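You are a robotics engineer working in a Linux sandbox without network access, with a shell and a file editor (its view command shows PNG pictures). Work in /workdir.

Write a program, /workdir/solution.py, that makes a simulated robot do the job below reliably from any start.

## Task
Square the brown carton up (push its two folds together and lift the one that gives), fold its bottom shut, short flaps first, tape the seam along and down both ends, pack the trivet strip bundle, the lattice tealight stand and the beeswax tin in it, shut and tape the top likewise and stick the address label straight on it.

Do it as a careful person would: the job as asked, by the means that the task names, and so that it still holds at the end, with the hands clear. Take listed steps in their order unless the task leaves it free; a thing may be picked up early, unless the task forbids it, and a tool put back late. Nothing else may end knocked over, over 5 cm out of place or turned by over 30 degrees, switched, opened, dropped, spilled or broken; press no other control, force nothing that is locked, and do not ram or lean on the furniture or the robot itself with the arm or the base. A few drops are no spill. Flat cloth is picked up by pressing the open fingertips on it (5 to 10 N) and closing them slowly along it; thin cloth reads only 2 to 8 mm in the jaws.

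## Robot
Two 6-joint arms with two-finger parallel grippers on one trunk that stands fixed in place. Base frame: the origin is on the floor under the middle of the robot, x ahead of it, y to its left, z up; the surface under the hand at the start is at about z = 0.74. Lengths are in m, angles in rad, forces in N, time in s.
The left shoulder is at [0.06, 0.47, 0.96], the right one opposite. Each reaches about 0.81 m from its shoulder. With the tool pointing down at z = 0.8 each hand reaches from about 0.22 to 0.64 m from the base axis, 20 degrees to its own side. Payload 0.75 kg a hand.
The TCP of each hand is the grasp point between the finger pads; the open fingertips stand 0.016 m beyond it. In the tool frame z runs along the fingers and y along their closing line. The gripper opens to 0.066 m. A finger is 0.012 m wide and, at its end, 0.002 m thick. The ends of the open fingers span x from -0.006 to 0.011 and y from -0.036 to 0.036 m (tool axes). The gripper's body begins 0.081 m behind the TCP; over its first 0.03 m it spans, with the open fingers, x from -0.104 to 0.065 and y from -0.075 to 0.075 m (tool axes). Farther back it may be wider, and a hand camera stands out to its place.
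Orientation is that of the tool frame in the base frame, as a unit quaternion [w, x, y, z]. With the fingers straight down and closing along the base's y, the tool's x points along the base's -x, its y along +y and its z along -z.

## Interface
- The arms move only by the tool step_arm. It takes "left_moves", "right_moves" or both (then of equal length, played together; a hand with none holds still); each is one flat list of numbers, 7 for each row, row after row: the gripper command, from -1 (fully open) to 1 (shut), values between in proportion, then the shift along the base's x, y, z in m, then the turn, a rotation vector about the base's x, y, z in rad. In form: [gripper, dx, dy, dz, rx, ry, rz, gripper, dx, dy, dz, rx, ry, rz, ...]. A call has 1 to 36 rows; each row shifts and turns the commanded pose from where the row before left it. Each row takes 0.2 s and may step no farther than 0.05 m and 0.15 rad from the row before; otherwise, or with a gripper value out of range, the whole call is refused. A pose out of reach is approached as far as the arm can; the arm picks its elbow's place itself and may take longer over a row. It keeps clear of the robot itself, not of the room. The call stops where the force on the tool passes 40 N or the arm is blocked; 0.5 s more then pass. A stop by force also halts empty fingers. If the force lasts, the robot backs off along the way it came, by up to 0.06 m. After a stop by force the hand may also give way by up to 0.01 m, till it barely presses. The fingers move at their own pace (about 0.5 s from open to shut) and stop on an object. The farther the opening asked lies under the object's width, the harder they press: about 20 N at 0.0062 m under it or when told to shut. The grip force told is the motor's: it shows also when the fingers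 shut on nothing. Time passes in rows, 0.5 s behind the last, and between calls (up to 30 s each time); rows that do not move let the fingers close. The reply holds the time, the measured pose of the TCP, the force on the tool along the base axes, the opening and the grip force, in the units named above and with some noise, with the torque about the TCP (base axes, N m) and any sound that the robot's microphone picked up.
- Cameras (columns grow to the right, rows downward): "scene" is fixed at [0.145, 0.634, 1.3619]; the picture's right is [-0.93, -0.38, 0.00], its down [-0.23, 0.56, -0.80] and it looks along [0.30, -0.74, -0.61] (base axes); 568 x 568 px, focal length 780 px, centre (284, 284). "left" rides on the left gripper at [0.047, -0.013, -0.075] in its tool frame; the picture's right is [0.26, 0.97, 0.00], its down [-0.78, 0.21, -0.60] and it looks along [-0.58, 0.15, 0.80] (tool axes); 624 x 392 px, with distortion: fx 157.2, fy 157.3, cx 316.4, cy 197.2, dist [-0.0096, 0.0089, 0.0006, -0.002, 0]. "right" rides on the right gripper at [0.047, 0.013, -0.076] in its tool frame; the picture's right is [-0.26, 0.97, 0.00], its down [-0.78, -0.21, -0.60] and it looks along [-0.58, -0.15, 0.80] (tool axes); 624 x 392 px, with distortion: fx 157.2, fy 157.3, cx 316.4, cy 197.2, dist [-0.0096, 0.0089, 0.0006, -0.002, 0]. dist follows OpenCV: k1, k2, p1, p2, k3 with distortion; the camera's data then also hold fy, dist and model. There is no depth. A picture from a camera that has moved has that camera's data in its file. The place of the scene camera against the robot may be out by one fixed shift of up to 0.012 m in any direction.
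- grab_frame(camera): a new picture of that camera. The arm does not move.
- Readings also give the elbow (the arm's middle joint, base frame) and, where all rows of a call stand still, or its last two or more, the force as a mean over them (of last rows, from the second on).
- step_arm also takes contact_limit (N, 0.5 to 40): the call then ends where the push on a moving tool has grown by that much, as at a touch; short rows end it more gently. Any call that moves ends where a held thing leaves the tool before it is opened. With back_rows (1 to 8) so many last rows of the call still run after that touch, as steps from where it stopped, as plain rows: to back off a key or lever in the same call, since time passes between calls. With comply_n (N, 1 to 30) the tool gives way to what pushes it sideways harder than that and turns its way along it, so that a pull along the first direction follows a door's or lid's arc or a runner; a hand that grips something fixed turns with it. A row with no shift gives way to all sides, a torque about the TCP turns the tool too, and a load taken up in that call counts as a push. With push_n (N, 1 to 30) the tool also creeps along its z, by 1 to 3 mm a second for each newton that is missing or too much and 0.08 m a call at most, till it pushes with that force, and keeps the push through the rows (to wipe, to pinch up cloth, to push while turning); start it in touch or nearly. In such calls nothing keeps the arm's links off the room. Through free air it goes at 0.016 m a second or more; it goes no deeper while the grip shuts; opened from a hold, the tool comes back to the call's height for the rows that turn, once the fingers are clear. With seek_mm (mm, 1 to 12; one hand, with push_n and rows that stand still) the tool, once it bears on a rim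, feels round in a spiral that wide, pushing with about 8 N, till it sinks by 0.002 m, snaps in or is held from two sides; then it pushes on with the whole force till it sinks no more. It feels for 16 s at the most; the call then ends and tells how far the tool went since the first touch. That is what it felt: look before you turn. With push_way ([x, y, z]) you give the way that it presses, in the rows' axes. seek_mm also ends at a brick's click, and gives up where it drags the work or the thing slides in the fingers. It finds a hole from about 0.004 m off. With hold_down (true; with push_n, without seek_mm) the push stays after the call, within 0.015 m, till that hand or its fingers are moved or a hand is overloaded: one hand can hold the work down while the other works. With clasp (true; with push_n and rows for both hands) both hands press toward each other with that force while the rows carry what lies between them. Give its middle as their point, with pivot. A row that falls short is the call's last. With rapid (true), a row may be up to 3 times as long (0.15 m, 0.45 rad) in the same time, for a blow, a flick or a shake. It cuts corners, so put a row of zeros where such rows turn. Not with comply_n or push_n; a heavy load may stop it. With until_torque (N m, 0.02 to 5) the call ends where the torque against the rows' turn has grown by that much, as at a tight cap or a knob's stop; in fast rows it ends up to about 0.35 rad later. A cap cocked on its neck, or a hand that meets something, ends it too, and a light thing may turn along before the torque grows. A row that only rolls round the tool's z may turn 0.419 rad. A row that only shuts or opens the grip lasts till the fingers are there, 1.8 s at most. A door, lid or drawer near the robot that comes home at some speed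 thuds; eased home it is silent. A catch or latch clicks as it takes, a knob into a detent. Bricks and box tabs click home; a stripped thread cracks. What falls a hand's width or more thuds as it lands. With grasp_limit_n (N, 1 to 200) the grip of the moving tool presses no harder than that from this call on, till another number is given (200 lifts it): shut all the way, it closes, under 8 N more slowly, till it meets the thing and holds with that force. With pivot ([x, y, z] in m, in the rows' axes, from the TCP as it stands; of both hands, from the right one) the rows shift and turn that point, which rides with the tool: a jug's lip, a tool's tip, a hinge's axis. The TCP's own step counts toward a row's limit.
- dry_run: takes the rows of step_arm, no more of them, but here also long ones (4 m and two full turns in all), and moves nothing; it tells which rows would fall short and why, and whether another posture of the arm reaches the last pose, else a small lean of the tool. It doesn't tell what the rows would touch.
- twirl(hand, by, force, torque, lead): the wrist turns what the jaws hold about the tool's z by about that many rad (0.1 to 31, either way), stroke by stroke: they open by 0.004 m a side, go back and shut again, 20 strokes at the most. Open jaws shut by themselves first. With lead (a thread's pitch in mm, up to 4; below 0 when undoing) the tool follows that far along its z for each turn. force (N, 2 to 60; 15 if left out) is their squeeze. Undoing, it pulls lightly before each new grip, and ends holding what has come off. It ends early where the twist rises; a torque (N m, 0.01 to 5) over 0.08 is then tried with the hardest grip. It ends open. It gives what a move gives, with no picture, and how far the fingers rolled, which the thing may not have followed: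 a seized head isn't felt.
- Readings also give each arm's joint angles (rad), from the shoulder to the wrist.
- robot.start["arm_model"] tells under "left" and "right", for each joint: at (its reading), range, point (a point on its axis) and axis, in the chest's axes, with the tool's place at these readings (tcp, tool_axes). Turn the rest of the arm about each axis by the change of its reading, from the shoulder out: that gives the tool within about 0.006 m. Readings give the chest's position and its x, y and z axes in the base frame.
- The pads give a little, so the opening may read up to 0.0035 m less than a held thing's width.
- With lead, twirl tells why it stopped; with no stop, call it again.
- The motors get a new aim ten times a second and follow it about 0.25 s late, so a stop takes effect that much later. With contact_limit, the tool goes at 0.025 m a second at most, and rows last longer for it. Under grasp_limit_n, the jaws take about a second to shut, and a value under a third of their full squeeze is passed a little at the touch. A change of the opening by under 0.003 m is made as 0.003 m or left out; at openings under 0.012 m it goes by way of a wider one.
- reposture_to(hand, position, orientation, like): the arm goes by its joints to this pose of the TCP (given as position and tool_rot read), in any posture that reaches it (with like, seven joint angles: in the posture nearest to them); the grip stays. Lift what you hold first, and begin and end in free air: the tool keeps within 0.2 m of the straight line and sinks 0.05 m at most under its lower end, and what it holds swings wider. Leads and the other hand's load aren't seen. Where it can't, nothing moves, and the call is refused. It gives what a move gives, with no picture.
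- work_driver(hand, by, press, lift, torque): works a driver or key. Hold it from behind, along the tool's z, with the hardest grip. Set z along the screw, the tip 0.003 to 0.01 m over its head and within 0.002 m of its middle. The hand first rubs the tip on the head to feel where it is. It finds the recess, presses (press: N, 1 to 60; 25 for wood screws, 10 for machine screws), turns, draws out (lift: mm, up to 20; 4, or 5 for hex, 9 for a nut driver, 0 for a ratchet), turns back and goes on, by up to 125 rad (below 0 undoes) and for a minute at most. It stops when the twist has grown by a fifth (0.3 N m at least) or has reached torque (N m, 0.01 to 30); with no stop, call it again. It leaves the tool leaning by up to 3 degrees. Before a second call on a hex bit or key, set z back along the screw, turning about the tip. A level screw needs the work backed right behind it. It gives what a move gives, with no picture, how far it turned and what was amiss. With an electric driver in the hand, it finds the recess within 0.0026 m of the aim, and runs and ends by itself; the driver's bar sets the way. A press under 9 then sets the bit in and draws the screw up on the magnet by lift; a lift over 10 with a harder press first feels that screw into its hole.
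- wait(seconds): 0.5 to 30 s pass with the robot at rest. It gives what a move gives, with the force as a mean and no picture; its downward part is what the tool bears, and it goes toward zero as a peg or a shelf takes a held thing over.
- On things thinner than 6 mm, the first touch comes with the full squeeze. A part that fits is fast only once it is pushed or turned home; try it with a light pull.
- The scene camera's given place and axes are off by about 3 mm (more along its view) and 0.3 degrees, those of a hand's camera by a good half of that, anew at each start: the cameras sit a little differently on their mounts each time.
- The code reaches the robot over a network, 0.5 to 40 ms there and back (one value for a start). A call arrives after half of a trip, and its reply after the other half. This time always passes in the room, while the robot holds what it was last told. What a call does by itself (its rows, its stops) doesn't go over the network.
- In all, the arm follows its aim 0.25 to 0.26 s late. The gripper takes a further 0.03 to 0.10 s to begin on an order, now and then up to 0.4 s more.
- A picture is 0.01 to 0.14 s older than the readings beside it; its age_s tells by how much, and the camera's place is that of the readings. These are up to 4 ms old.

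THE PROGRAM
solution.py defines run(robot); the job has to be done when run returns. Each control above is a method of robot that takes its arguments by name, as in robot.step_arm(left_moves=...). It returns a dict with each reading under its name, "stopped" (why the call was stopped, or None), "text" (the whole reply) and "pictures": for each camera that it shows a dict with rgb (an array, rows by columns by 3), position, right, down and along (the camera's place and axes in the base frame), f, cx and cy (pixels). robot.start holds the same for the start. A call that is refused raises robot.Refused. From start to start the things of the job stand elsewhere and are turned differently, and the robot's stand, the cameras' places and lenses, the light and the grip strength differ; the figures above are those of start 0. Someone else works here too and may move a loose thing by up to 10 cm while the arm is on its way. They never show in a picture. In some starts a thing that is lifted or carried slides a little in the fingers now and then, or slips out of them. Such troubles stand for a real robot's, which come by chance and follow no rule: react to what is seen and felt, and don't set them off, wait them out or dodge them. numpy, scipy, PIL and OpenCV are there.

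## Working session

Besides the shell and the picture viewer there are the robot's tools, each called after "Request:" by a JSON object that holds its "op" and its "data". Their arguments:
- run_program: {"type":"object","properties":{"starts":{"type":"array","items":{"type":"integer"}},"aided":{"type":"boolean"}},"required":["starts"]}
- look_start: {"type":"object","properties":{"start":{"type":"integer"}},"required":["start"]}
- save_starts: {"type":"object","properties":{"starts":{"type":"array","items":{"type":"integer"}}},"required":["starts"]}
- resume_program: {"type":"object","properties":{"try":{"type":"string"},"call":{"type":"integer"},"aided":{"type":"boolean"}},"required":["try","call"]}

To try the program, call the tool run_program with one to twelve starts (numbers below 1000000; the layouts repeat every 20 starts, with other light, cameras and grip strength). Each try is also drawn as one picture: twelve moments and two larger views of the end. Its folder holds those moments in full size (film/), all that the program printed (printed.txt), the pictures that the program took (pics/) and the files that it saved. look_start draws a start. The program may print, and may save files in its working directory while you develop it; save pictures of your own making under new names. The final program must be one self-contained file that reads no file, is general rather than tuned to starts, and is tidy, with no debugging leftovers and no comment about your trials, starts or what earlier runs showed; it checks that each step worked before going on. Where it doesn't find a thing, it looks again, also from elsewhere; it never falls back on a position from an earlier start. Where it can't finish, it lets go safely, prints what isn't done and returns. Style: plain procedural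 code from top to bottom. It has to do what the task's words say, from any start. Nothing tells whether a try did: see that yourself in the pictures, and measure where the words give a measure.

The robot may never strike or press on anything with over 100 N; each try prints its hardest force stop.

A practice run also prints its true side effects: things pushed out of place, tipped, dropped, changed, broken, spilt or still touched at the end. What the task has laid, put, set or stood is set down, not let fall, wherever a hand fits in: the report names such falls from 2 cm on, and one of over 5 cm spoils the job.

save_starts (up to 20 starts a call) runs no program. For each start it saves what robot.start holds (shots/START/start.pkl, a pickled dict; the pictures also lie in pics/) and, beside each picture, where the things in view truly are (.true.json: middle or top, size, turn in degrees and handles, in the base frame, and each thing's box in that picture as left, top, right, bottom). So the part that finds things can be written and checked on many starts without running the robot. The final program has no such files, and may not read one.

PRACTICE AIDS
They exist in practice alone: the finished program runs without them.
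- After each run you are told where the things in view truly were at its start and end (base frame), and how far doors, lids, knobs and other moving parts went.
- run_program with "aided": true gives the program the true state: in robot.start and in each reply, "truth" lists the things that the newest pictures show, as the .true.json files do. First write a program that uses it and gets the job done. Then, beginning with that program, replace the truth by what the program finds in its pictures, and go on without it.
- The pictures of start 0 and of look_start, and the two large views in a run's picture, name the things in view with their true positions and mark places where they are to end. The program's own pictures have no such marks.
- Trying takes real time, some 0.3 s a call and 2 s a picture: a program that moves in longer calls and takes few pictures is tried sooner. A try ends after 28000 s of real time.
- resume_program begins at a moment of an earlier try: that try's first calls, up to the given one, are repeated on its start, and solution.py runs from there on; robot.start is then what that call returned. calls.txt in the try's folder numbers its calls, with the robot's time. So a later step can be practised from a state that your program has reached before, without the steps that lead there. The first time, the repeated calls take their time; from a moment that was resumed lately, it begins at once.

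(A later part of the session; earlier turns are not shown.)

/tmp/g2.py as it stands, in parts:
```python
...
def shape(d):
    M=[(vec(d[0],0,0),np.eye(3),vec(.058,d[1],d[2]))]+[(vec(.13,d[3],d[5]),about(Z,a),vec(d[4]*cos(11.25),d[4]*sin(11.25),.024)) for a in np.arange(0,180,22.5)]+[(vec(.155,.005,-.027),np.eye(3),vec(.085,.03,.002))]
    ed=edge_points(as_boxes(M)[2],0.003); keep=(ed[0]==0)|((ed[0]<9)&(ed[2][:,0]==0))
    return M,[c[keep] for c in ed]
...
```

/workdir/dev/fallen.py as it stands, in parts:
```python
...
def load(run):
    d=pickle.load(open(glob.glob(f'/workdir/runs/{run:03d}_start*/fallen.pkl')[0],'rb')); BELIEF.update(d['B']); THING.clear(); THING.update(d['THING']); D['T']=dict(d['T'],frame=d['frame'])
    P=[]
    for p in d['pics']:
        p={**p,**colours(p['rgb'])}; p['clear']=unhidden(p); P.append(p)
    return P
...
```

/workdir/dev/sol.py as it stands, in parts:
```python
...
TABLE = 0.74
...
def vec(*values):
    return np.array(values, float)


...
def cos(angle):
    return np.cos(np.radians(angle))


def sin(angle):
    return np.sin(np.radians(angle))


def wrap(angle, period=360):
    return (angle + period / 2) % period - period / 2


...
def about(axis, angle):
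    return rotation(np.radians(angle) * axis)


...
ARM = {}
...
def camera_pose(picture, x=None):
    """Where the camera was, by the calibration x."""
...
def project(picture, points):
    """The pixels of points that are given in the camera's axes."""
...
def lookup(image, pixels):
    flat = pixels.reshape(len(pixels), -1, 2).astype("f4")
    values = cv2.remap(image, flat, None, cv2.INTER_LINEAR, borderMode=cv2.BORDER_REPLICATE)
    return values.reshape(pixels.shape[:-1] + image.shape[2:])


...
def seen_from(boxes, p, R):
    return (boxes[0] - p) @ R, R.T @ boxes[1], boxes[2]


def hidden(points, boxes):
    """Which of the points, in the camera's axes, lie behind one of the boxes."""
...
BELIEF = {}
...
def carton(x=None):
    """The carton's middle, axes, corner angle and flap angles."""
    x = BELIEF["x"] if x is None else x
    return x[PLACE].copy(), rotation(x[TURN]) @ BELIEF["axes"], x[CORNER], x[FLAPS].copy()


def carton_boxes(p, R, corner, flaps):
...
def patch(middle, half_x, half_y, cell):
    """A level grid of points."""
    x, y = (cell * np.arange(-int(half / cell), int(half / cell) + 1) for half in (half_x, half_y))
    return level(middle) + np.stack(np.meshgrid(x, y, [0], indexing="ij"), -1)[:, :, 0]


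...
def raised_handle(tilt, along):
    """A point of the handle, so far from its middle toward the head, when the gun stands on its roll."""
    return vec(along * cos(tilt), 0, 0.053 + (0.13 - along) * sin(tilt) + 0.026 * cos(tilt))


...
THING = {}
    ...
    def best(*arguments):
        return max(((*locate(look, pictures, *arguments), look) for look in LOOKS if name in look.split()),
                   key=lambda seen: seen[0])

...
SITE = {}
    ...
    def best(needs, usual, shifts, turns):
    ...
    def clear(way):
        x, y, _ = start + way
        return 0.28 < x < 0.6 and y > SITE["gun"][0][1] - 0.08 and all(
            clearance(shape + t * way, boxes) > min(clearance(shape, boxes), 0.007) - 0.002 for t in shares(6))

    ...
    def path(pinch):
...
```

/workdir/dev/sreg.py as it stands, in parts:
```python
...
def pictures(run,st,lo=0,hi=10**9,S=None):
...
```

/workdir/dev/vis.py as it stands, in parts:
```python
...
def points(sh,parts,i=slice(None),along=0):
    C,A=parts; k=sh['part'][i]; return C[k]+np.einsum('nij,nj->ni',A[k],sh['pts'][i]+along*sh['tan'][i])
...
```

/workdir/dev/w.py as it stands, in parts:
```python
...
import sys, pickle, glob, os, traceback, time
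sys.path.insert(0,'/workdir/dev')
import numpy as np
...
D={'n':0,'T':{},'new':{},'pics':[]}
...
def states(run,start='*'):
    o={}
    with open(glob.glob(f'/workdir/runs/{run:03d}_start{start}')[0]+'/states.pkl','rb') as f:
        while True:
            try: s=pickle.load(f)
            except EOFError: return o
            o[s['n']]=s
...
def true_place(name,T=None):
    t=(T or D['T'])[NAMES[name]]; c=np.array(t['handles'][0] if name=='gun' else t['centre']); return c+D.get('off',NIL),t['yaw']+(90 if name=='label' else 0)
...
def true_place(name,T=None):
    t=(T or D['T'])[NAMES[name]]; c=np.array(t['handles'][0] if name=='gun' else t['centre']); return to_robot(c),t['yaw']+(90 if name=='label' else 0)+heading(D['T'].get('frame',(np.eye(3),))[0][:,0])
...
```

```bash
cd /workdir && cat > /tmp/t11.py <<'EOF'
import sys; sys.path.insert(0,'/workdir/dev')
from sreg import *
from scipy.ndimage import map_coordinates
def st(r,n):
    global S
    S=states(r,52); s=S[n]; BELIEF.update(s['BELIEF']); THING.clear(); THING.update(s['THING']); D['T']=s['T']; SITE.update(s['SITE']); ARM.update(s['ARM'])
def votes(pictures,colour,points):
    total, weight = np.zeros((2, *points.shape[:-1])); walls = carton_boxes(*carton())
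    for picture in pictures:
        eye, axes = camera_pose(picture); rays = (points - eye) @ axes; pixels = project(picture, rays)
        steep = (eye[2] - points[..., 2]) / np.linalg.norm(rays, axis=-1)
        seen = lookup(picture["clear"], pixels) * (rays[..., 2] > 0.03)*(steep>0.2)
        seen[seen > 0] *= ~hidden(rays[seen > 0], seen_from(walls, eye, axes))
        total += seen * lookup(picture[colour], pixels); weight += seen
    return total,weight
out=[]
for r,lo,hi in ((101,456,490),(101,495,530),(102,240,260),(102,275,311),(102,325,345),(102,415,440),(101,290,308),(101,246,262),(99,424,434)):
    st(r,hi); P=pictures(r,52,lo,hi,S); c,yaw=true_place('gun')
    G=np.stack([patch(vec(0.36,-0.33,0),0.24,0.24,0.006)+(TABLE+z)*Z for z in np.arange(0.01,0.23,0.01)])
    for k in (3,6):
        out.append(dict(r=r,k=k,c=c,yaw=yaw,G=G,red=[np.array(a) for a in zip(*[votes(P[:k],'red',g) for g in G])],card=[np.array(a) for a in zip(*[votes(P[:k],'card',g) for g in G])]))
pickle.dump(out,open('/tmp/vox.pkl','wb'))
EOF
python3 /tmp/t11.py; cat > /tmp/t12.py <<'EOF'
import sys; sys.path.insert(0,'/workdir/dev')
from w import *
out=pickle.load(open('/tmp/vox.pkl','rb'))
def shifted(V,p):
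    z=int(np.clip(round(p[2]/0.01)-1,0,len(V)-1)); return np.roll(V[z],(-int(round(p[0]/0.006)),-int(round(p[1]/0.006))),(0,1))
for c0,pw,wr in ((0.5,1,1),(1,2,1),(1,2,0.5),(0.3,3,1)):
  print('c0',c0,'pw',pw,'wr',wr); o=''
  for d in out:
    R,C=[(t/(w+1e-6))**pw*w/(w+c0) for t,w in (d['red'],d['card'])]; best=[]
    for tilt in (-5,12,30,49,'up','down'):
        if tilt in('up','down'): H=[vec(s,0,0.03) for s in np.linspace(-.05,.05,5)]; K=[vec(0.13+0.04*cos(a),(0.026+0.04*sin(a))*(1 if tilt=='up' else -1),0.03) for a in range(30,151,30)]
        else: H=[raised_handle(tilt,s) for s in np.linspace(-.05,.05,5)]; K=[vec(0.13*cos(tilt)-0.026*sin(tilt)+0.04*cos(a),0,0.053+0.04*sin(a)) for a in range(0,360,60)]
        for yaw in range(-180,180,6):
            Q=about(Z,yaw); m=np.mean([shifted(R,Q@p) for p in H],0)*np.mean([shifted(C,Q@p) for p in K],0)**wr
            i=np.unravel_index(m.argmax(),m.shape); best.append((m.max(),str(tilt),yaw,d['G'][0][i]))
    m,t,y,p=max(best,key=lambda b:b[0]); o+='%d/%d %s %.2f (%d %d) %d | '%(d['r'],d['k'],t,m,*(1000*(p-d['c']))[:2],wrap(y-d['yaw']))
  print(o)
EOF
python3 /tmp/t12.py
```

```text
c0 0.5 pw 1 wr 1
101/3 49 0.68 (15 1) 5 | 101/6 49 0.81 (15 1) 0 | 101/3 49 0.51 (3 -16) 5 | 101/6 49 0.68 (3 -10) 5 | 102/3 -5 0.44 (22 23) -3 | 102/6 12 0.51 (10 11) -3 | 102/3 -5 0.50 (4 46) -2 | 102/6 -5 0.58 (10 16) 3 | 102/3 -5 0.51 (9 15) 3 | 102/6 -5 0.57 (9 15) 3 | 102/3 -5 0.45 (8 19) -1 | 102/6 12 0.41 (26 -10) -7 | 101/3 down 0.56 (-6 1) -6 | 101/6 down 0.67 (0 -4) 0 | 101/3 down 0.58 (4 -3) -1 | 101/6 down 0.72 (-7 8) -1 | 99/3 down 0.66 (-3 7) 0 | 99/6 down 0.74 (-3 7) 0 | 
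c0 1 pw 2 wr 1
101/3 49 0.49 (15 1) 5 | 101/6 49 0.67 (15 1) 0 | 101/3 49 0.31 (3 -16) 5 | 101/6 49 0.50 (3 -10) 5 | 102/3 -5 0.24 (16 35) 8 | 102/6 12 0.30 (10 11) -3 | 102/3 12 0.31 (34 -37) 153 | 102/6 -5 0.37 (10 16) 3 | 102/3 -5 0.31 (9 15) 3 | 102/6 -5 0.36 (9 15) 3 | 102/3 12 0.26 (14 1) 4 | 102/6 12 0.27 (8 7) 4 | 101/3 down 0.36 (-6 1) -6 | 101/6 down 0.50 (11 -4) 0 | 101/3 down 0.37 (4 -3) -1 | 101/6 down 0.54 (-7 8) -1 | 99/3 down 0.46 (-3 7) 0 | 99/6 down 0.58 (-3 7) 0 | 
c0 1 pw 2 wr 0.5
101/3 49 0.58 (15 1) 5 | 101/6 49 0.73 (15 1) 0 | 101/3 49 0.42 (-14 7) -12 | 101/6 49 0.63 (-2 13) 5 | 102/3 -5 0.36 (22 23) -3 | 102/6 12 0.45 (10 11) -3 | 102/3 12 0.45 (34 -37) 153 | 102/6 -5 0.47 (10 16) 3 | 102/3 -5 0.44 (15 9) -2 | 102/6 12 0.46 (15 3) -2 | 102/3 12 0.37 (14 1) 4 | 102/6 12 0.41 (8 7) 4 | 101/3 down 0.44 (-6 1) -6 | 101/6 down 0.58 (-6 -4) 0 | 101/3 down 0.46 (4 20) -1 | 101/6 down 0.60 (-7 8) -1 | 99/3 down 0.56 (-3 7) 0 | 99/6 down 0.66 (-3 7) 0 | 
c0 0.3 pw 3 wr 1
101/3 49 0.79 (15 1) 5 | 101/6 49 0.88 (15 1) 0 | 101/3 49 0.65 (3 -16) 5 | 101/6 49 0.65 (3 -10) 5 | 102/3 -5 0.46 (16 35) 8 | 102/6 12 0.42 (10 0) 8 | 102/3 12 0.52 (34 -37) 153 | 102/6 -5 0.43 (10 16) 3 | 102/3 -5 0.52 (-2 21) 3 | 102/6 -5 0.38 (9 15) 3 | 102/3 12 0.42 (8 7) 4 | 102/6 12 0.35 (8 7) 4 | 101/3 down 0.64 (-6 -4) 0 | 101/6 down 0.66 (11 -4) 0 | 101/3 down 0.67 (-7 -3) -1 | 101/6 down 0.76 (-7 8) -1 | 99/3 down 0.77 (-3 7) 0 | 99/6 down 0.83 (-3 7) 0 | 
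```

```bash
cd /workdir; ls; ls dev dev/src; wc -l dev/src/*.py dev/sol.py; cat /tmp/t11.py; echo ------; cat /tmp/t12.py; echo -----; cat /tmp/t10.py
```

```text
dev
pics
runs
shots
solution.py
start0
dev:
__pycache__
box.py
build
cal.py
cal2.py
cal3.py
cal4.py
cal5.py
crop.py
d1.py
dall.py
ddeck.py
dmap.py
dry
dry.py
dsum
ed.py
f
fallen.py
fr2.py
fric.py
g
greg.py
kin.py
layouts.pkl
lib0.py
lib1.py
lib2.py
lk.py
looks.py
looks2.py
maps.py
mont.py
ov.py
p
plot.py
pnp.py
pp
reg.py
s
sh.py
sol.py
src
sreg.py
st.py
stack.py
sv.py
top.py
truth.py
vis.py
w.py

dev/src:
a_geometry.py
b_arm.py
c_vision.py
d_find.py
e_carry.py
f_carton.py
g_flaps.py
h_tape.py
i_pack.py
j_label.py
z_run.py
    83 dev/src/a_geometry.py
   345 dev/src/b_arm.py
   405 dev/src/c_vision.py
   232 dev/src/d_find.py
   324 dev/src/e_carry.py
   232 dev/src/f_carton.py
   168 dev/src/g_flaps.py
   279 dev/src/h_tape.py
   109 dev/src/i_pack.py
   109 dev/src/j_label.py
   114 dev/src/z_run.py
  2400 dev/sol.py
  4800 total
import sys; sys.path.insert(0,'/workdir/dev')
from sreg import *
from scipy.ndimage import map_coordinates
def st(r,n):
    global S
    S=states(r,52); s=S[n]; BELIEF.update(s['BELIEF']); THING.clear(); THING.update(s['THING']); D['T']=s['T']; SITE.update(s['SITE']); ARM.update(s['ARM'])
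def votes(pictures,colour,points):
    total, weight = np.zeros((2, *points.shape[:-1])); walls = carton_boxes(*carton())
    for picture in pictures:
        eye, axes = camera_pose(picture); rays = (points - eye) @ axes; pixels = project(picture, rays)
        steep = (eye[2] - points[..., 2]) / np.linalg.norm(rays, axis=-1)
        seen = lookup(picture["clear"], pixels) * (rays[..., 2] > 0.03)*(steep>0.2)
        seen[seen > 0] *= ~hidden(rays[seen > 0], seen_from(walls, eye, axes))
        total += seen * lookup(picture[colour], pixels); weight += seen
    return total,weight
out=[]
for r,lo,hi in ((101,456,490),(101,495,530),(102,240,260),(102,275,311),(102,325,345),(102,415,440),(101,290,308),(101,246,262),(99,424,434)):
    st(r,hi); P=pictures(r,52,lo,hi,S); c,yaw=true_place('gun')
    G=np.stack([patch(vec(0.36,-0.33,0),0.24,0.24,0.006)+(TABLE+z)*Z for z in np.arange(0.01,0.23,0.01)])
    for k in (3,6):
        out.append(dict(r=r,k=k,c=c,yaw=yaw,G=G,red=[np.array(a) for a in zip(*[votes(P[:k],'red',g) for g in G])],card=[np.array(a) for a in zip(*[votes(P[:k],'card',g) for g in G])]))
pickle.dump(out,open('/tmp/vox.pkl','wb'))
------
import sys; sys.path.insert(0,'/workdir/dev')
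from w import *
out=pickle.load(open('/tmp/vox.pkl','rb'))
def shifted(V,p):
    z=int(np.clip(round(p[2]/0.01)-1,0,len(V)-1)); return np.roll(V[z],(-int(round(p[0]/0.006)),-int(round(p[1]/0.006))),(0,1))
for c0,pw,wr in ((0.5,1,1),(1,2,1),(1,2,0.5),(0.3,3,1)):
  print('c0',c0,'pw',pw,'wr',wr); o=''
  for d in out:
    R,C=[(t/(w+1e-6))**pw*w/(w+c0) for t,w in (d['red'],d['card'])]; best=[]
    for tilt in (-5,12,30,49,'up','down'):
        if tilt in('up','down'): H=[vec(s,0,0.03) for s in np.linspace(-.05,.05,5)]; K=[vec(0.13+0.04*cos(a),(0.026+0.04*sin(a))*(1 if tilt=='up' else -1),0.03) for a in range(30,151,30)]
        else: H=[raised_handle(tilt,s) for s in np.linspace(-.05,.05,5)]; K=[vec(0.13*cos(tilt)-0.026*sin(tilt)+0.04*cos(a),0,0.053+0.04*sin(a)) for a in range(0,360,60)]
        for yaw in range(-180,180,6):
            Q=about(Z,yaw); m=np.mean([shifted(R,Q@p) for p in H],0)*np.mean([shifted(C,Q@p) for p in K],0)**wr
            i=np.unravel_index(m.argmax(),m.shape); best.append((m.max(),str(tilt),yaw,d['G'][0][i]))
    m,t,y,p=max(best,key=lambda b:b[0]); o+='%d/%d %s %.2f (%d %d) %d | '%(d['r'],d['k'],t,m,*(1000*(p-d['c']))[:2],wrap(y-d['yaw']))
  print(o)
-----
import sys; sys.path.insert(0,'/workdir/dev')
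from sreg import *
def st(r,n):
    global S
    S=states(r,52); s=S[n]; BELIEF.update(s['BELIEF']); THING.clear(); THING.update(s['THING']); D['T']=s['T']; SITE.update(s['SITE']); ARM.update(s['ARM'])
class Stop(Exception): pass
def stop(plans,**k):
    a=plans['right']; print('     grip',a[2][0].round(3),a[2][1][:,2].round(2),'room',round(1000*min(hand_room(*x[:2],obstacles('gun')) for x in a[1:6])),best_posture('right',a)[0]); raise Stop
sol.reach=stop
for r,lo,hi in ((101,456,490),(101,495,530),(102,240,260),(102,275,311),(102,325,345),(101,290,308),(101,246,262),(99,424,434)):
    st(r,hi); P=pictures(r,52,lo,hi,S); c,yaw=true_place('gun'); print(r,len(P),c.round(3),round(yaw))
    for k in (3,6):
        if k<=len(P)+2:
            t=time.time(); A=(vec(0.4, SITE["gun"][0][1] + 0.22, 0), 0.24, 0.35); F=sorted([(*locate(l,P[:k],A,obstacles('gun','carton')),l) for l in LOOKS if 'gun' in l],key=lambda f:-f[0])
            print('  ',k,[(l[:9],round(s,2),(1000*(p-c))[:2].round(),round(wrap(y-yaw))) for s,p,y,l in F[:3]],round(time.time()-t))
    THING['gun']=F[0][1:3]; LIE['gun']=F[0][3]
    if F[0][3] in ON_ROLL:
        try: sol.lay_gun_flat()
        except Stop: pass
```

```bash
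cd /workdir; cat dev/src/c_vision.py; cat dev/src/d_find.py
```

```text
# ---------------------------------------------------------------- pictures

def ramp(values, low, high):
    return np.clip((values - low) / (high - low), 0, 1)


def colours(rgb):
    """Brightness and warmth, and how well each pixel fits each class of colour."""
    smooth = cv2.GaussianBlur(rgb.astype("f4"), (0, 0), 0.7) + 12
    light = np.log(smooth)
    tints = light[..., :2] - light[..., 1:]
    grey = np.vstack([tints[np.abs(tints).sum(-1) < 0.22][::16], np.zeros((1, 2), "f4")])
    red, yellow = np.moveaxis(tints - np.median(grey, 0), -1, 0)
    warmth = smooth[..., 0] - smooth[..., 2]
    card = np.maximum(ramp(red + yellow, 0.15, 0.27), ramp(smooth[..., 0], 255, 262) * ramp(warmth, 25, 40))
    pinkness = red - yellow - np.median(np.r_[(red - yellow)[card > 0.9][::16], np.full(500, -0.1)])
    return {"light": smooth[..., 1], "warmth": warmth, "card": card,
            "red": ramp(red, 0.42, 0.55), "yellow": ramp(yellow - red, 0.15, 0.25),
            "wood": card * ramp(pinkness, 0.02, 0.07) * ramp(red, 0.55, 0.42),
            "white": ramp(light[..., 1], 4.95, 5.25) * (1 - card)}


def take(name):
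    """A new picture, with what is needed to work out where its camera truly was."""
    shot = call("grab_frame", camera=name)["pictures"][name]
    picture = {"name": name, "rgb": shot["rgb"], **colours(shot["rgb"]), "place": vec(*shot["position"]),
               "axes": np.column_stack([shot["right"], shot["down"], shot["along"]]),
               "focal": vec(shot["f"], shot.get("fy", shot["f"])), "centre": vec(shot["cx"], shot["cy"]),
               "lens": shot.get("dist", np.zeros(5)),
               "joints": {hand: read_joints(hand) for hand in HANDS},
               "parts": {hand: ARM[hand]["load"] + hand_boxes(opening(hand)) for hand in HANDS}}
    return {**picture, "clear": unhidden(picture)}


def unhidden(picture):
    """Which pixels of a picture the robot does not cover."""
    height, width = picture["card"].shape
    pixels = np.stack(np.meshgrid(np.arange(2, width, 4), np.arange(2, height, 4)), -1)
    rays = np.dstack([(pixels - picture["centre"]) / picture["focal"], np.ones(pixels.shape[:2])])
    covered = hidden(2 * rays.reshape(-1, 3), seen_from(robot_boxes(picture), *camera_pose(picture)))
    clear = cv2.resize(1.0 - covered.reshape(rays.shape[:2]), (width - 4, height - 4))
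    return np.pad(clear, 2).astype("f4")


def camera_pose(picture, x=None):
    """Where the camera was, by the calibration x."""
    x = BELIEF["x"] if x is None else x
    name, p, R = picture["name"], picture["place"], picture["axes"]
    mount = x[MOUNT[name]]
    p, R = p + R @ mount[:3], R @ rotation(mount[3:])
    if name == "scene":
        return p, R
    read_p, read_R = forward(name, picture["joints"][name])
    true_p, true_R = forward(name, picture["joints"][name] + x[ZERO[name]])
    return true_p + true_R @ read_R.T @ (p - read_p), true_R @ read_R.T @ R


def project(picture, points):
    """The pixels of points that are given in the camera's axes."""
    x, y = (np.clip(points[..., i] / np.maximum(points[..., 2], 1e-3), -3, 3) for i in (0, 1))
    k1, k2, p1, p2, k3 = picture["lens"]
    r2 = x * x + y * y
    k = 1 + r2 * (k1 + r2 * (k2 + r2 * k3))
    bent = [x * k + 2 * p1 * x * y + p2 * (r2 + 2 * x * x), y * k + p1 * (r2 + 2 * y * y) + 2 * p2 * x * y]
    return np.stack(bent, -1) * picture["focal"] + picture["centre"]


def in_frame(picture, points):
    pixels = project(picture, points)
    size = vec(*picture["rgb"].shape[1::-1])
    return (points[..., 2] > 0.03) & (pixels > 2).all(-1) & (pixels < size - 3).all(-1)


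def lookup(image, pixels):
    flat = pixels.reshape(len(pixels), -1, 2).astype("f4")
    values = cv2.remap(image, flat, None, cv2.INTER_LINEAR, borderMode=cv2.BORDER_REPLICATE)
    return values.reshape(pixels.shape[:-1] + image.shape[2:])


# Things are modelled as boxes: (middles, axes, half sizes), one row for each box.

def as_boxes(boxes):
    return tuple(np.array(column) for column in zip(*boxes))


def seen_from(boxes, p, R):
    return (boxes[0] - p) @ R, R.T @ boxes[1], boxes[2]


def hidden(points, boxes):
    """Which of the points, in the camera's axes, lie behind one of the boxes."""
    middles, axes, halves = boxes
    origin = -np.einsum("kij,ki->kj", axes, middles)[:, None]
    rays = points @ axes + 1e-12
    halves = np.maximum(halves - 0.0004, 1e-5)[:, None]
    a, b = (-halves - origin) / rays, (halves - origin) / rays
    enter, leave = np.minimum(a, b).max(-1), np.maximum(a, b).min(-1)
    return ((enter < leave) & (enter < 0.999) & (leave > 0)).any(0)


DECK = vec(0, 0, 0.815), np.eye(3), vec(0.175, 0.6, 0.02)
FINGER = ((0.004, 0.012, 0.010, 0.0035), (-0.021, 0.013, 0.017, 0.007), (-0.046, 0.012, 0.023, 0.0095),
          (-0.07, 0.012, 0.025, 0.012))
BODY = [(vec(0, 0, -0.098), vec(0.022, 0.075, 0.017)), (vec(0.045, 0, -0.1), vec(0.02, 0.035, 0.022)),
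        (vec(-0.05, 0, -0.135), vec(0.054, 0.035, 0.03)), (vec(0, 0, -0.165), vec(0.04, 0.04, 0.05))]


def hand_boxes(gap):
    """The fingers and the body of a gripper, in its tool's axes."""
    fingers = [(vec(0.002, s * (gap / 2 + thickness - 0.001), z), vec(width, thickness, length))
               for s in (1, -1) for z, length, width, thickness in FINGER]
    return [(middle, np.eye(3), half) for middle, half in fingers + BODY]


def moved(boxes, p, R):
    return [(p + R @ middle, R @ axes, half) for middle, axes, half in boxes]


def robot_boxes(picture):
    """The parts of the robot that may hide something in a picture."""
    boxes = [DECK]
    for hand in HANDS:
        p, R, points, _ = chain(hand, picture["joints"][hand] + BELIEF["x"][ZERO[hand]])
        parts = picture["parts"][hand]
        boxes += moved(parts[:-len(BODY)] if hand == picture["name"] else parts, p, R)
        for a, b in ((points[1], points[2]), (points[2], points[4])):
            half = vec(0.04, 0.045, np.linalg.norm(b - a) / 2 + 0.02)
            boxes.append(((a + b) / 2, frame(b - a, Z + 0.01 * X), half))
    return as_boxes(boxes)


def edge_points(halves, spacing):
    """Points along the boxes' edges: their box, their place in it and the edge's direction."""
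    rows = [(k, np.insert(vec(*signs), axis, t) * half, np.eye(3)[axis])
            for k, half in enumerate(halves) for axis in range(3)
            for signs in itertools.product((-1, 1), repeat=2)
            for count in [int(2 * half[axis] / spacing)]
            for t in (np.arange(count) + 0.5) / max(count, 1) * 2 - 1]
    return tuple(np.array(column) for column in zip(*rows))


def placed(edges, boxes, chosen=slice(None), along=0):
    box, place, direction = (column[chosen] for column in edges)
    return boxes[0][box] + np.einsum("nij,nj->ni", boxes[1][box], place + along * direction)


def edge_profiles(picture, colour, boxes, points, across, reach):
    """For each point of a model's edges: how much like that edge the pixels across it look."""
    pixels, along = project(picture, points), across[:, ::-1] * vec(1, -1)
    steps = np.arange(-reach, reach + 1.0)
    grid = (pixels[:, None, None] + steps[:, None, None] * across[:, None, None]
            + vec(-2, 0, 2)[:, None] * along[:, None, None])
    strips = lookup(np.dstack([picture["light"], 1.5 * picture["warmth"], colour]), grid)
    strips[..., :2] /= strips[..., :1].mean((1, 2), keepdims=True)
    mean = strips.mean(2)
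    slope = np.linalg.norm(np.gradient(mean[..., :2], axis=1), axis=-1)
    slant = np.linalg.norm(strips[:, :, 2, :2] - strips[:, :, 0, :2], axis=-1) / 4
    strength = np.maximum(slope - 1.5 * slant - 0.008, 0)
    peaks = (slope == maximum_filter1d(slope, 3, axis=1)) * strength / (strength + 0.04)
    aside = np.c_[2.5 * across / picture["focal"], np.zeros(len(points))] * points[:, 2:]
    outline = hidden(9 * (points + aside), boxes) * 1.0 - hidden(9 * (points - aside), boxes)
    padded = np.pad(mean[..., 2], ((0, 0), (3, 3)), "edge")
    ahead, behind = padded[:, 6:], padded[:, :-6]
    inside = np.where(outline[:, None] > 0, ahead, behind)
    right_colours = np.where(outline[:, None] == 0, 0.6 * np.maximum(ahead, behind),
                             0.25 * inside + 0.75 * np.maximum(outline[:, None] * (ahead - behind), 0))
    return peaks * right_colours, slope, outline != 0


def search(profiles, weights, J, start, spread):
    """Samples ever closer round the step of the parameters that puts most points on edges."""
    reach, rows = profiles.shape[1] // 2, np.arange(len(J))
    step = np.zeros(len(start))
    for _ in range(4):
        blur = max(0.9, 0.35 * np.sqrt(np.median(np.einsum("ni,ij,nj->n", J, spread, J))))
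        soft = np.max([np.roll(profiles, k, 1) * np.exp(-k * k / (2 * blur * blur))
                       for k in range(-int(2 * blur), int(2 * blur) + 1)], axis=0)
        soft[:, [0, -1]] = 0
        tries = np.vstack([step, CHANCE.multivariate_normal(step, spread, 600)])
        places = np.clip(np.rint(tries @ J.T + reach), 0, 2 * reach).astype(int)
        merit = soft[rows, places] @ weights - 0.003 * weights.sum() * ((start + tries) ** 2).sum(1)
        best = tries[np.argsort(-merit)[:30]]
        step, spread = best.mean(0), 0.25 * spread + 0.75 * np.cov(best.T)
    return step, spread


def refine(profiles, slope, weights, J, start):
    """Least squares on the nearest edges: the step, its information and each point's support."""
    reach, rows = profiles.shape[1] // 2, np.arange(len(J))
    steps, step = np.arange(-reach, reach + 1.0), np.zeros(len(start))
    for _ in range(3):
        near = profiles * np.exp(-(steps - (J @ step)[:, None]) ** 2 / 3.4)
        k = np.clip(near.argmax(1), 1, 2 * reach - 1)
        support = near[rows, k]
        low, mid, high = (slope[rows, k + j] for j in (-1, 0, 1))
        found = steps[k] + np.clip(0.5 * (low - high) / np.minimum(low + high - 2 * mid, -1e-6), -0.5, 0.5)
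        weighted = 0.25 * J.T * support * weights
        step = np.linalg.solve(weighted @ J + np.eye(len(step)), weighted @ found - start)
    return step, weighted @ J, support


def in_sight(picture, edges, boxes, robot):
    """The edge points that can be seen: their numbers and places, the way across them and their weights."""
    points = placed(edges, boxes)
    chosen = np.flatnonzero(in_frame(picture, points))
    chosen = chosen[~hidden(points[chosen], boxes)]
    chosen = chosen[~hidden(points[chosen], robot)]
    along = project(picture, placed(edges, boxes, chosen, 0.002)) - project(picture, points[chosen])
    length = np.linalg.norm(along, axis=1) + 1e-9
    return chosen, points[chosen], along[:, ::-1] * vec(-1, 1) / length[:, None], np.minimum(2 * length, 1)


def fit_edges(picture, colour, edges, model, covariance):
    """Fits model(y), boxes in the camera's axes, to a picture; y is near 0 by the covariance.

    Gives y, its information, a score, the visible outline and the share of it that was found.
    """
    root = np.linalg.cholesky(covariance)
    w, spread = np.zeros(len(root)), np.eye(len(root))
    robot = seen_from(robot_boxes(picture), *camera_pose(picture))
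    for turn in range(7):
        boxes = model(root @ w)
        chosen, points, across, weights = in_sight(picture, edges, boxes, robot)
        if len(chosen) < 10:
            return {"y": 0 * w, "information": 0 * spread, "score": 0, "share": 0, "outline": 3}
        pixels = project(picture, points)
        J = np.array([((project(picture, placed(edges, model(root @ (w + 0.01 * e)), chosen)) - pixels)
                       * across).sum(1) / 0.01 for e in np.eye(len(w))]).T
        reach = int(np.clip(2.5 * np.percentile(np.einsum("ni,ij,nj->n", J, spread, J), 80) ** 0.5, 6, 60))
        profiles, slope, outline = edge_profiles(picture, colour, boxes, points, across, reach)
        if turn < 4:
            step, spread = search(profiles, weights, J, w, spread)
            spread = (4 if turn < 3 else 0) * spread + 1e-4 * np.eye(len(w))
        else:
            step, information, support = refine(profiles, slope, weights, J, w)
        w = w + step
    back, length = np.linalg.inv(root), weights @ outline + 3
    return {"y": root @ w, "information": back.T @ information @ back, "score": support @ weights,
            "share": ((support > 0.1) * weights) @ outline / length, "outline": length}


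CHANCE = np.random.default_rng(0)


# ---------------------------------------------------------------- the carton's model
# Its x runs along the long walls and its z toward the top flaps. The walls are numbered
# round it, 0 and 2 being the long ones; flaps 0 to 3 are their top flaps and 4 to 7 their
# bottom flaps. A flap's angle is 0 in line with its wall and 90 when shut, and the corner
# angle between walls 0 and 3 is 2 when the carton lies flat and 90 when it is square.

LENGTH, WIDTH, CARD, FLAP = 0.21, 0.14, 0.0035, 0.07
HINGE = (0.0505, 0.047) * 2
END, FLANK, LID = LENGTH / 2 + CARD, WIDTH / 2 + CARD, HINGE[0] + CARD / 2
PANELS = 0.5 * np.array([(LENGTH, 2 * HINGE[0], CARD), (WIDTH, 2 * HINGE[1], CARD)] * 2
                        + [(LENGTH - 2 * CARD, FLAP, CARD), (WIDTH - 2 * CARD, FLAP, CARD)] * 4)
CARTON_EDGES = edge_points(PANELS, 0.008)

# One belief holds the joints' zero errors, the cameras' mounts and the carton's state.
ZERO = {"left": slice(0, 6), "right": slice(6, 12)}
MOUNT = {"left": slice(12, 18), "right": slice(18, 24), "scene": slice(24, 30)}
PLACE, TURN, CORNER, FLAPS, CARTON = slice(30, 33), slice(33, 36), 36, slice(37, 45), slice(30, 45)
RIG_SPREAD = vec(*[0.035, 0.01, 0.012, 0.07, 0.035, 0.06] * 2, *([0.0018] * 3 + [0.003] * 3) * 2,
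                 *[0.012] * 3, *[0.006] * 3)
BELIEF = {}


def folds(corner):
    """The four folds between the walls, in the carton's axes."""
    short, long = WIDTH * compass(-corner), LENGTH * X
    return np.array([-long - short, long - short, long + short, short - long]) / 2


def carton(x=None):
    """The carton's middle, axes, corner angle and flap angles."""
    x = BELIEF["x"] if x is None else x
    return x[PLACE].copy(), rotation(x[TURN]) @ BELIEF["axes"], x[CORNER], x[FLAPS].copy()


def carton_boxes(p, R, corner, flaps):
    middles, axes = np.zeros((12, 3)), np.zeros((12, 3, 3))
    ends = folds(corner)
    for wall in range(4):
        a, b = ends[wall], ends[(wall + 1) % 4]
        along = unit(b - a)
        out = vec(-along[1], along[0], 0)
        middles[wall], axes[wall] = (a + b + CARD * out) / 2, (along, Z, out)
        for flap, up in ((wall, Z), (wall + 4, -Z)):
            c, s = cos(flaps[flap]), sin(flaps[flap])
            middles[flap + 4] = middles[wall] + HINGE[wall] * up + FLAP / 2 * (c * up - s * out)
            axes[flap + 4] = along, c * up - s * out, c * out + s * up
    return middles @ R.T + p, R @ axes.transpose(0, 2, 1), PANELS


def expect(p=None, R=None, corner=None, flaps=None):
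    """Sets what the carton should be like after a step; flaps maps numbers to angles."""
    x = BELIEF["x"]
    now = carton()
    BELIEF["axes"], x[TURN] = now[1] if R is None else R, 0
< truncated lines 299-315 >
...elative(x):
        eye, axes = camera_pose(picture, x)
        p, R, corner, flaps = carton(x)
        return (p - eye) @ axes, axes.T @ R, np.r_[corner, flaps]

    def change(x):
        p, R, shape = relative(x)
        return np.r_[p - start[0], turn_between(start[1], R), shape - start[2]]

    def model(y):
        shape = start[2] + y[6:]
        return carton_boxes(start[0] + y[:3], rotation(y[3:6]) @ start[1], shape[0], shape[1:])

    x, P = BELIEF["x"], BELIEF["P"]
    start = relative(x)
    H = np.array([change(x + 1e-4 * e) / 1e-4 for e in np.eye(len(x))]).T
    C = H @ P @ H.T + np.diag(vec(*[0.0007] * 3, *[0.003] * 3, 0.1, *[0.4] * 8) ** 2)
    fit = max((fit_edges(picture, picture["card"], CARTON_EDGES, model, C) for _ in range(2)),
              key=lambda f: f["score"])
    if fit["share"] < 0.5 or fit["score"] < 12:
        return {**fit, "score": 0}
    gain = P @ H.T @ np.linalg.inv(C)
    left = np.linalg.inv(np.linalg.inv(C) + fit["information"])
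    BELIEF.update(x=x + gain @ fit["y"], P=P - gain @ (C - left) @ gain.T)
    return fit


def explain(pictures, guesses=((NIL, 0),)):
    """Tries shifts and turns of the carton, each with the pictures in both orders, and keeps the best.

    Gives the share of the carton's outline that the pictures then show, and a score.
    """
    start, outcomes = dict(BELIEF), []
    for (offset, turn), order in itertools.product(guesses, (pictures, pictures[::-1])[:len(pictures)]):
        BELIEF.update(start, x=start["x"].copy())
        expect(carton()[0] + offset, about(Z, turn) @ carton()[1])
        fits = [observe(picture) for picture in order]
        share = np.average([fit["share"] for fit in fits], weights=[fit["outline"] for fit in fits])
        score = sum(fit["score"] for fit in fits)
        outcomes.append((share * (score > 0), score, dict(BELIEF)))
    share, score, belief = max(outcomes, key=lambda outcome: outcome[0] ** 2 * outcome[1])
    BELIEF.update(belief)
    return share, score


def brown_places(pictures, far):
    """The shifts and turns of the carton by which most of it falls on brown pixels."""
    p = carton()[0]
    points = placed(CARTON_EDGES, carton_boxes(*carton()))[::4] - p
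    offsets, turns = patch(NIL, 0.121, far, 0.01).reshape(-1, 3), range(-48, 49, 8)
    merits = np.zeros((len(turns), len(offsets)))
    for picture in pictures:
        eye, axes = camera_pose(picture)
        worth = picture["clear"] * (3 * cv2.dilate(picture["card"], np.ones((5, 5))) - 2)
        for k, turn in enumerate(turns):
            rays = (p + offsets[:, None] + points @ about(Z, turn).T - eye) @ axes
            merits[k] += (lookup(worth, project(picture, rays)) * in_frame(picture, rays)).mean(1)
    guesses = []
    for _ in range(4):
        k, best = np.unravel_index(merits.argmax(), merits.shape)
        guesses.append((offsets[best], turns[k]))
        merits[max(k - 1, 0):k + 2, np.linalg.norm(offsets - offsets[best], axis=1) < 0.025] = -np.inf
    return guesses


def upper_flaps():
    """The numbers of the flaps on top, the long ones first; none while the carton lies."""
    up = carton()[1][2, 2]
    return [flap + 4 * (up < 0) for flap in (0, 2, 1, 3) if abs(up) > 0.8]


def flap_angle(flap, pictures):
    """The angle at which the edges of a flap fit the pictures best."""
    p, R, corner, flaps = carton()
    box, place, direction = edge_points(PANELS[flap + 4][None], 0.005)
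    edges = [column[place[:, 1] > 0.01 - FLAP / 2] for column in (box + flap + 4, place, direction)]
    angles = np.r_[flaps[flap], -60:111:2]
    merits = 6.0 * np.exp(-((angles - flaps[flap]) / 15) ** 2)
    for picture in pictures:
        eye = camera_pose(picture)
        robot = seen_from(robot_boxes(picture), *eye)
        for k, angle in enumerate(angles):
            flaps[flap] = angle
            boxes = seen_from(carton_boxes(p, R, corner, flaps), *eye)
            chosen, points, across, weights = in_sight(picture, edges, boxes, robot)
            if len(chosen):
                profiles = edge_profiles(picture, picture["card"], boxes, points, across, 4)[0]
                merits[k] += ((profiles * np.exp(-np.arange(-4, 5) ** 2 / 5)).max(1) - 0.07) @ weights
    return angles[merits.argmax()]


# ---------------------------------------------------------------- finding things

SURVEY = {
    "left": ((-0.5, 0.3, 0.9, -0.1, 1.9, 1.5), (-0.6, 0.0, 1.9, -0.9, 0.7, 0.6),
             (-1.1, 0.7, 0.8, 0.0, 1.5, 0.6), (-1.2, 0.2, 1.8, 0.7, 0.4, -1.0),
             (-1.0, 0.2, 1.8, -0.7, 0.6, -1.7)),
    "right": ((-0.3, -0.1, 1.6, -0.2, 1.8, -2.1), (-0.9, 0.2, 2.0, 0.7, 1.7, 0.3),
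              (0.0, -0.3, 2.4, 1.0, 0.9, -1.0), (0.6, 0.2, 1.0, -0.3, 1.8, -1.7),
              (0.6, 0.2, 1.4, -0.2, 1.7, -0.4), (0.9, 0.3, 1.4, -0.1, 1.3, 1.0))}


def survey(turn):
    """Pictures of the whole table from many sides, first by one hand and then by the other."""
    pictures = []
    travel({hand: vec(*HOME[hand], 0, 1.5, 0) for hand in HANDS}, dict.fromkeys(HANDS, OPEN))
    for hand in HANDS:
        for q in SURVEY[hand]:
            swing({hand: [vec(*q) + vec(0, 0, 0, turn, 0, 0)] * 2})
            pictures.append(take(hand))
        pictures.append(take("scene"))
        go_home(hand)
    return pictures


def patch(middle, half_x, half_y, cell):
    """A level grid of points."""
    x, y = (cell * np.arange(-int(half / cell), int(half / cell) + 1) for half in (half_x, half_y))
    return level(middle) + np.stack(np.meshgrid(x, y, [0], indexing="ij"), -1)[:, :, 0]


def mosaic(pictures, colour, points):
    """How much of a colour the pictures show at the points, the steeper views counting more."""
    total, weight = np.zeros((2, *points.shape[:-1]))
    walls = carton_boxes(*carton())
    for picture in pictures:
        eye, axes = camera_pose(picture)
        rays = (points - eye) @ axes
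        steep = (eye[2] - points[..., 2]) / np.linalg.norm(rays, axis=-1)
        pixels = project(picture, rays)
        seen = lookup(picture["clear"], pixels) * (rays[..., 2] > 0.03) * (steep > 0.35) * steep ** 2
        if upper_flaps():
            seen[seen > 0] *= ~hidden(rays[seen > 0], seen_from(walls, eye, axes))
        total += seen * lookup(picture[colour], pixels)
        weight += seen
    return total / (weight + 1e-6)


def oblong(length, width, x0=0, y0=0):
    return lambda x, y: np.maximum(np.abs(x - x0) - length / 2, np.abs(y - y0) - width / 2)


def disc(radius, x0=0, y0=0):
    return lambda x, y: np.hypot(x - x0, y - y0) - radius


def pair(shape):
    return lambda x, y: shape(np.abs(x), y)


def without(shape, cut):
    return lambda x, y: np.maximum(shape(x, y), -cut(x, y))


def raised_handle(tilt, along):
    """A point of the handle, so far from its middle toward the head, when the gun stands on its roll."""
    return vec(along * cos(tilt), 0, 0.053 + (0.13 - along) * sin(tilt) + 0.026 * cos(tilt))


def on_roll(tilt):
    handle = [raised_handle(tilt, along) for along in (-0.04, 0, 0.04)]
    return [*[("red", z + 0.007, oblong(0.04 * cos(tilt) + 0.004, 0.03, x)) for x, _, z in handle],
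            ("card", 0.095, oblong(0.06, 0.048, 0.01 + 0.13 * cos(tilt) - 0.026 * sin(tilt)))]


ON_ROLL = {f"gun at {tilt} degrees": tilt for tilt in (-5, 12, 30, 49)}

# A look has the merit from which a match is sure, its extent, the headings to try and a list
# of (colour, height, outline); an outline gives the distance to its edge.
LOOKS = {
    "carton": (0, 0.24, range(-180, 0, 3), [("card", 0.005, oblong(LENGTH + WIDTH, 2 * (HINGE[0] + FLAP)))]),
    "trivet": (0.5, 0.09, range(-90, 90, 6), [("wood", 0.019, pair(oblong(0.046, 0.042, 0.047))),
                                              ("white", 0.019, oblong(0.048, 0.042))]),
    "fallen trivet": (0.55, 0.09, range(-90, 90, 6), [("wood", 0.038, pair(oblong(0.046, 0.022, 0.047))),
                                                     ("white", 0.038, oblong(0.048, 0.022))]),
    "stand": (0.24, 0.05, range(0, 90, 10), [("white", 0.022, disc(0.018))] + [
        ("wood", height, without(oblong(0.052, 0.052), oblong(0.04, 0.04))) for height in (0.004, 0.038)]),
    "fallen stand": (0.45, 0.05, range(-90, 90, 10), [("wood", height, oblong(0.054, 0.046))
                                                      for height in (0.01, 0.046)]),
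    "tin": (0.4, 0.035, [0], [("yellow", 0.02, disc(0.02))]),
    "fallen tin": (0.55, 0.04, [0], [("white", 0.02, disc(0.025))]),
    "label": (0.55, 0.085, range(-90, 90, 5), [("white", 0.075, oblong(0.114, 0.076))]),
    "leaflet": (0.3, 0.24, range(-30, 30, 3), [("white", 0.005, oblong(0.03, 0.42, 0.015))]),
    "gun": (0.45, 0.2, range(-180, 180, 4), [("red", 0.04, oblong(0.12, 0.022)),
                                             ("red", 0.054, disc(0.035, 0.13, 0.024))]),
    "handle": (0.5, 0.08, range(-90, 90, 4), [("red", 0.033, oblong(0.12, 0.022))]),
    "fallen gun": (0.55, 0.2, range(-180, 180, 4), [
        ("red", 0.033, oblong(0.12, 0.022)),
        ("card", 0.04, without(disc(0.055, 0.13, -0.024), oblong(0.2, 0.08, 0.13)))]),
    **{look: (0.45, 0.2, range(-180, 180, 6), on_roll(tilt)) for look, tilt in ON_ROLL.items()}}
TABLE_TOP = vec(0.44, -0.22, 0), 0.34, 0.68


def best_match(look, pictures, area, cell, yaws, taken=None):
    """How well, where and at which heading a look best fits within an area, outside the taken boxes."""
    _, extent, _, layers = LOOKS[look]
    grid = patch(area[0], area[1] + extent, area[2] + extent, cell) + (TABLE + area[0][2]) * Z
    inside_area = (np.abs(grid - area[0])[..., :2] <= area[1:]).all(-1)
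    if taken:
        inside_area[inside_area] = distances(grid[inside_area] + 0.01 * Z, taken) > 0.01
    views = [mosaic(pictures, colour, grid + height * Z) for colour, height, _ in layers]
    found = []
    for yaw in yaws:
        x, y, _ = np.moveaxis(patch(NIL, extent, extent, cell) @ about(Z, yaw), -1, 0)
        merit = 0
        for view, (_, _, shape) in zip(views, layers):
            inside = ramp(shape(x, y), cell / 2, -cell / 2)
            border = (shape(x, y) < 0.006 + 0.1 * extent) - inside
            kernel = inside / inside.sum() - (0.5 if look == "carton" else 1) * border / border.sum()
            merit = merit + inside_area * cv2.filter2D(view, -1, kernel) / len(views)
        found.append((merit.max(), yaw, np.unravel_index(merit.argmax(), merit.shape)))
    merit, yaw, cell = max(found)
    return merit, grid[cell] - TABLE * Z, yaw


def locate(look, pictures, area=TABLE_TOP, taken=None):
    """How sure it is that the pictures show a look (1 will do), and its place and heading."""
    sure, _, yaws, _ = LOOKS[look]
    _, place, yaw = best_match(look, pictures, area, 0.004, yaws, taken)
    finer = yaw + np.arange(-6, 7) if len(yaws) > 1 else yaws
    merit, place, yaw = best_match(look, pictures, (place, 0.006, 0.006), 0.001, finer, taken)
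    return merit / sure, place * (1, 1, area[0][2] > 0), yaw


def lying(yaw):
    """The axes of the carton when it lies on its front wall."""
    return np.column_stack([compass(yaw), -Z, compass(yaw + 90)])


def calibrate(pictures):
    """Finds the flat carton, either way round, and fits the arms and cameras to it."""
    _, place, yaw = best_match("carton", pictures, (vec(0.35, -0.22, 0), 0.2, 0.3), 0.006, LOOKS["carton"][2])
    prior = np.diag(RIG_SPREAD ** -2)
    for hand in HANDS:
        J = jacobian(hand, vec(*HOME[hand], 0, 1.5, 0))
        prior[ZERO[hand], ZERO[hand]] += J.T @ J / 0.012 ** 2
    outcomes = []
    for turn in (0, 180):
        BELIEF.update(x=np.zeros(45))
        expect(place + (TABLE + CARD + WIDTH * sin(2) / 2) * Z, lying(yaw + turn), 2)
        for _ in range(2):
            BELIEF["P"] = np.pad(np.linalg.inv(prior), (0, 15))
            doubt(0.015, 3, rise=0.0002, tilt=0.05)
            scores = [observe(picture)["score"] for picture in pictures]
        outcomes.append((sum(scores), np.count_nonzero(scores), dict(BELIEF)))
    _, fitted, belief = max(outcomes, key=lambda outcome: outcome[0])
    BELIEF.update(belief)
    return fitted >= 7


THING = {}
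LIE = {}


def find_everything():
    """Calibrates and notes where each thing is; looks round again if something is missing."""
    pictures, wanted = [], (*GOODS, "label", "leaflet", "gun")
    for turn in (0, 0.15):
        pictures += survey(turn)
        if calibrate(pictures):
            found = {name: locate(name, pictures) for name in wanted}
            THING.update({name: seen[1:] for name, seen in found.items() if seen[0] > 1})
            if len(THING) == len(wanted):
                SITE["gun"] = THING["gun"]
                return
    raise RuntimeError(f"found only {list(THING)}")


def fit_carton(pictures, far=0.121):
    """Fits the carton to pictures, searching round if it is not in its place; tells how well it fits."""
    before = dict(BELIEF)
    share = explain(pictures)[0]
    if share < 0.68:
        near = dict(BELIEF)
        BELIEF.update(before, P=before["P"].copy())
        doubt(0.01, 4)
        widened = BELIEF["P"]
        if explain(pictures, [(NIL, 0), *brown_places(pictures, far)])[0] > max(share + 0.06, 0.55):
            before["P"] = widened
        elif share > 0.42:
            BELIEF.update(near)
        else:
            BELIEF.update(before)
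            return 0
    for flap in upper_flaps():
        uncovered = flap % 2 == 0 or carton()[3][upper_flaps()[:2]].min() < 30
        if uncovered and before["P"].diagonal()[FLAPS][flap] > 9:
            BELIEF["x"][FLAPS][flap] = flap_angle(flap, pictures)
    BELIEF.update(x=np.r_[before["x"][:CARTON.start], BELIEF["x"][CARTON]], P=before["P"])
    return explain(pictures)[0]


def look(*cameras, unless=None, far=0.121, **doubts):
    """Brings the belief about the carton up to date and gives the pictures.

    unless is the place, axes and corner angle that the carton has if the last step failed.
    """
    pictures = [take(camera) for camera in cameras or HANDS]
    other = {**BELIEF, "x": BELIEF["x"].copy(), "P": BELIEF["P"].copy()}
    doubt(**doubts)
    share = fit_carton(pictures, far)
    if share < 0.68 and unless:
        first = dict(BELIEF)
        BELIEF.update(other)
        expect(*unless[:3])
        doubt(0.01, 4)
        if fit_carton(pictures) > share:
            raise RuntimeError("the carton has stayed as it was")
        BELIEF.update(first)
    if not share:
        raise RuntimeError("the carton is not to be seen where it should be")
    return pictures


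def look_from_above():
    """Finds the carton and its flaps again after a mishap."""
    views = {hand: (SITE["spot"] + vec(0, 0.2 * SIDE[hand], 1.06), frame(-Z - 0.8 * SIDE[hand] * Y, Z), OPEN)
             for hand in HANDS}
    reach({hand: [view] for hand, view in views.items()})
    unsure = [flap for flap in upper_flaps() if carton()[3][flap] < 88]
    look(far=0.35, slide=0.01, yaw=5, corner=3 * (carton()[2] > 10), flaps=dict.fromkeys(unsure, 6))
```

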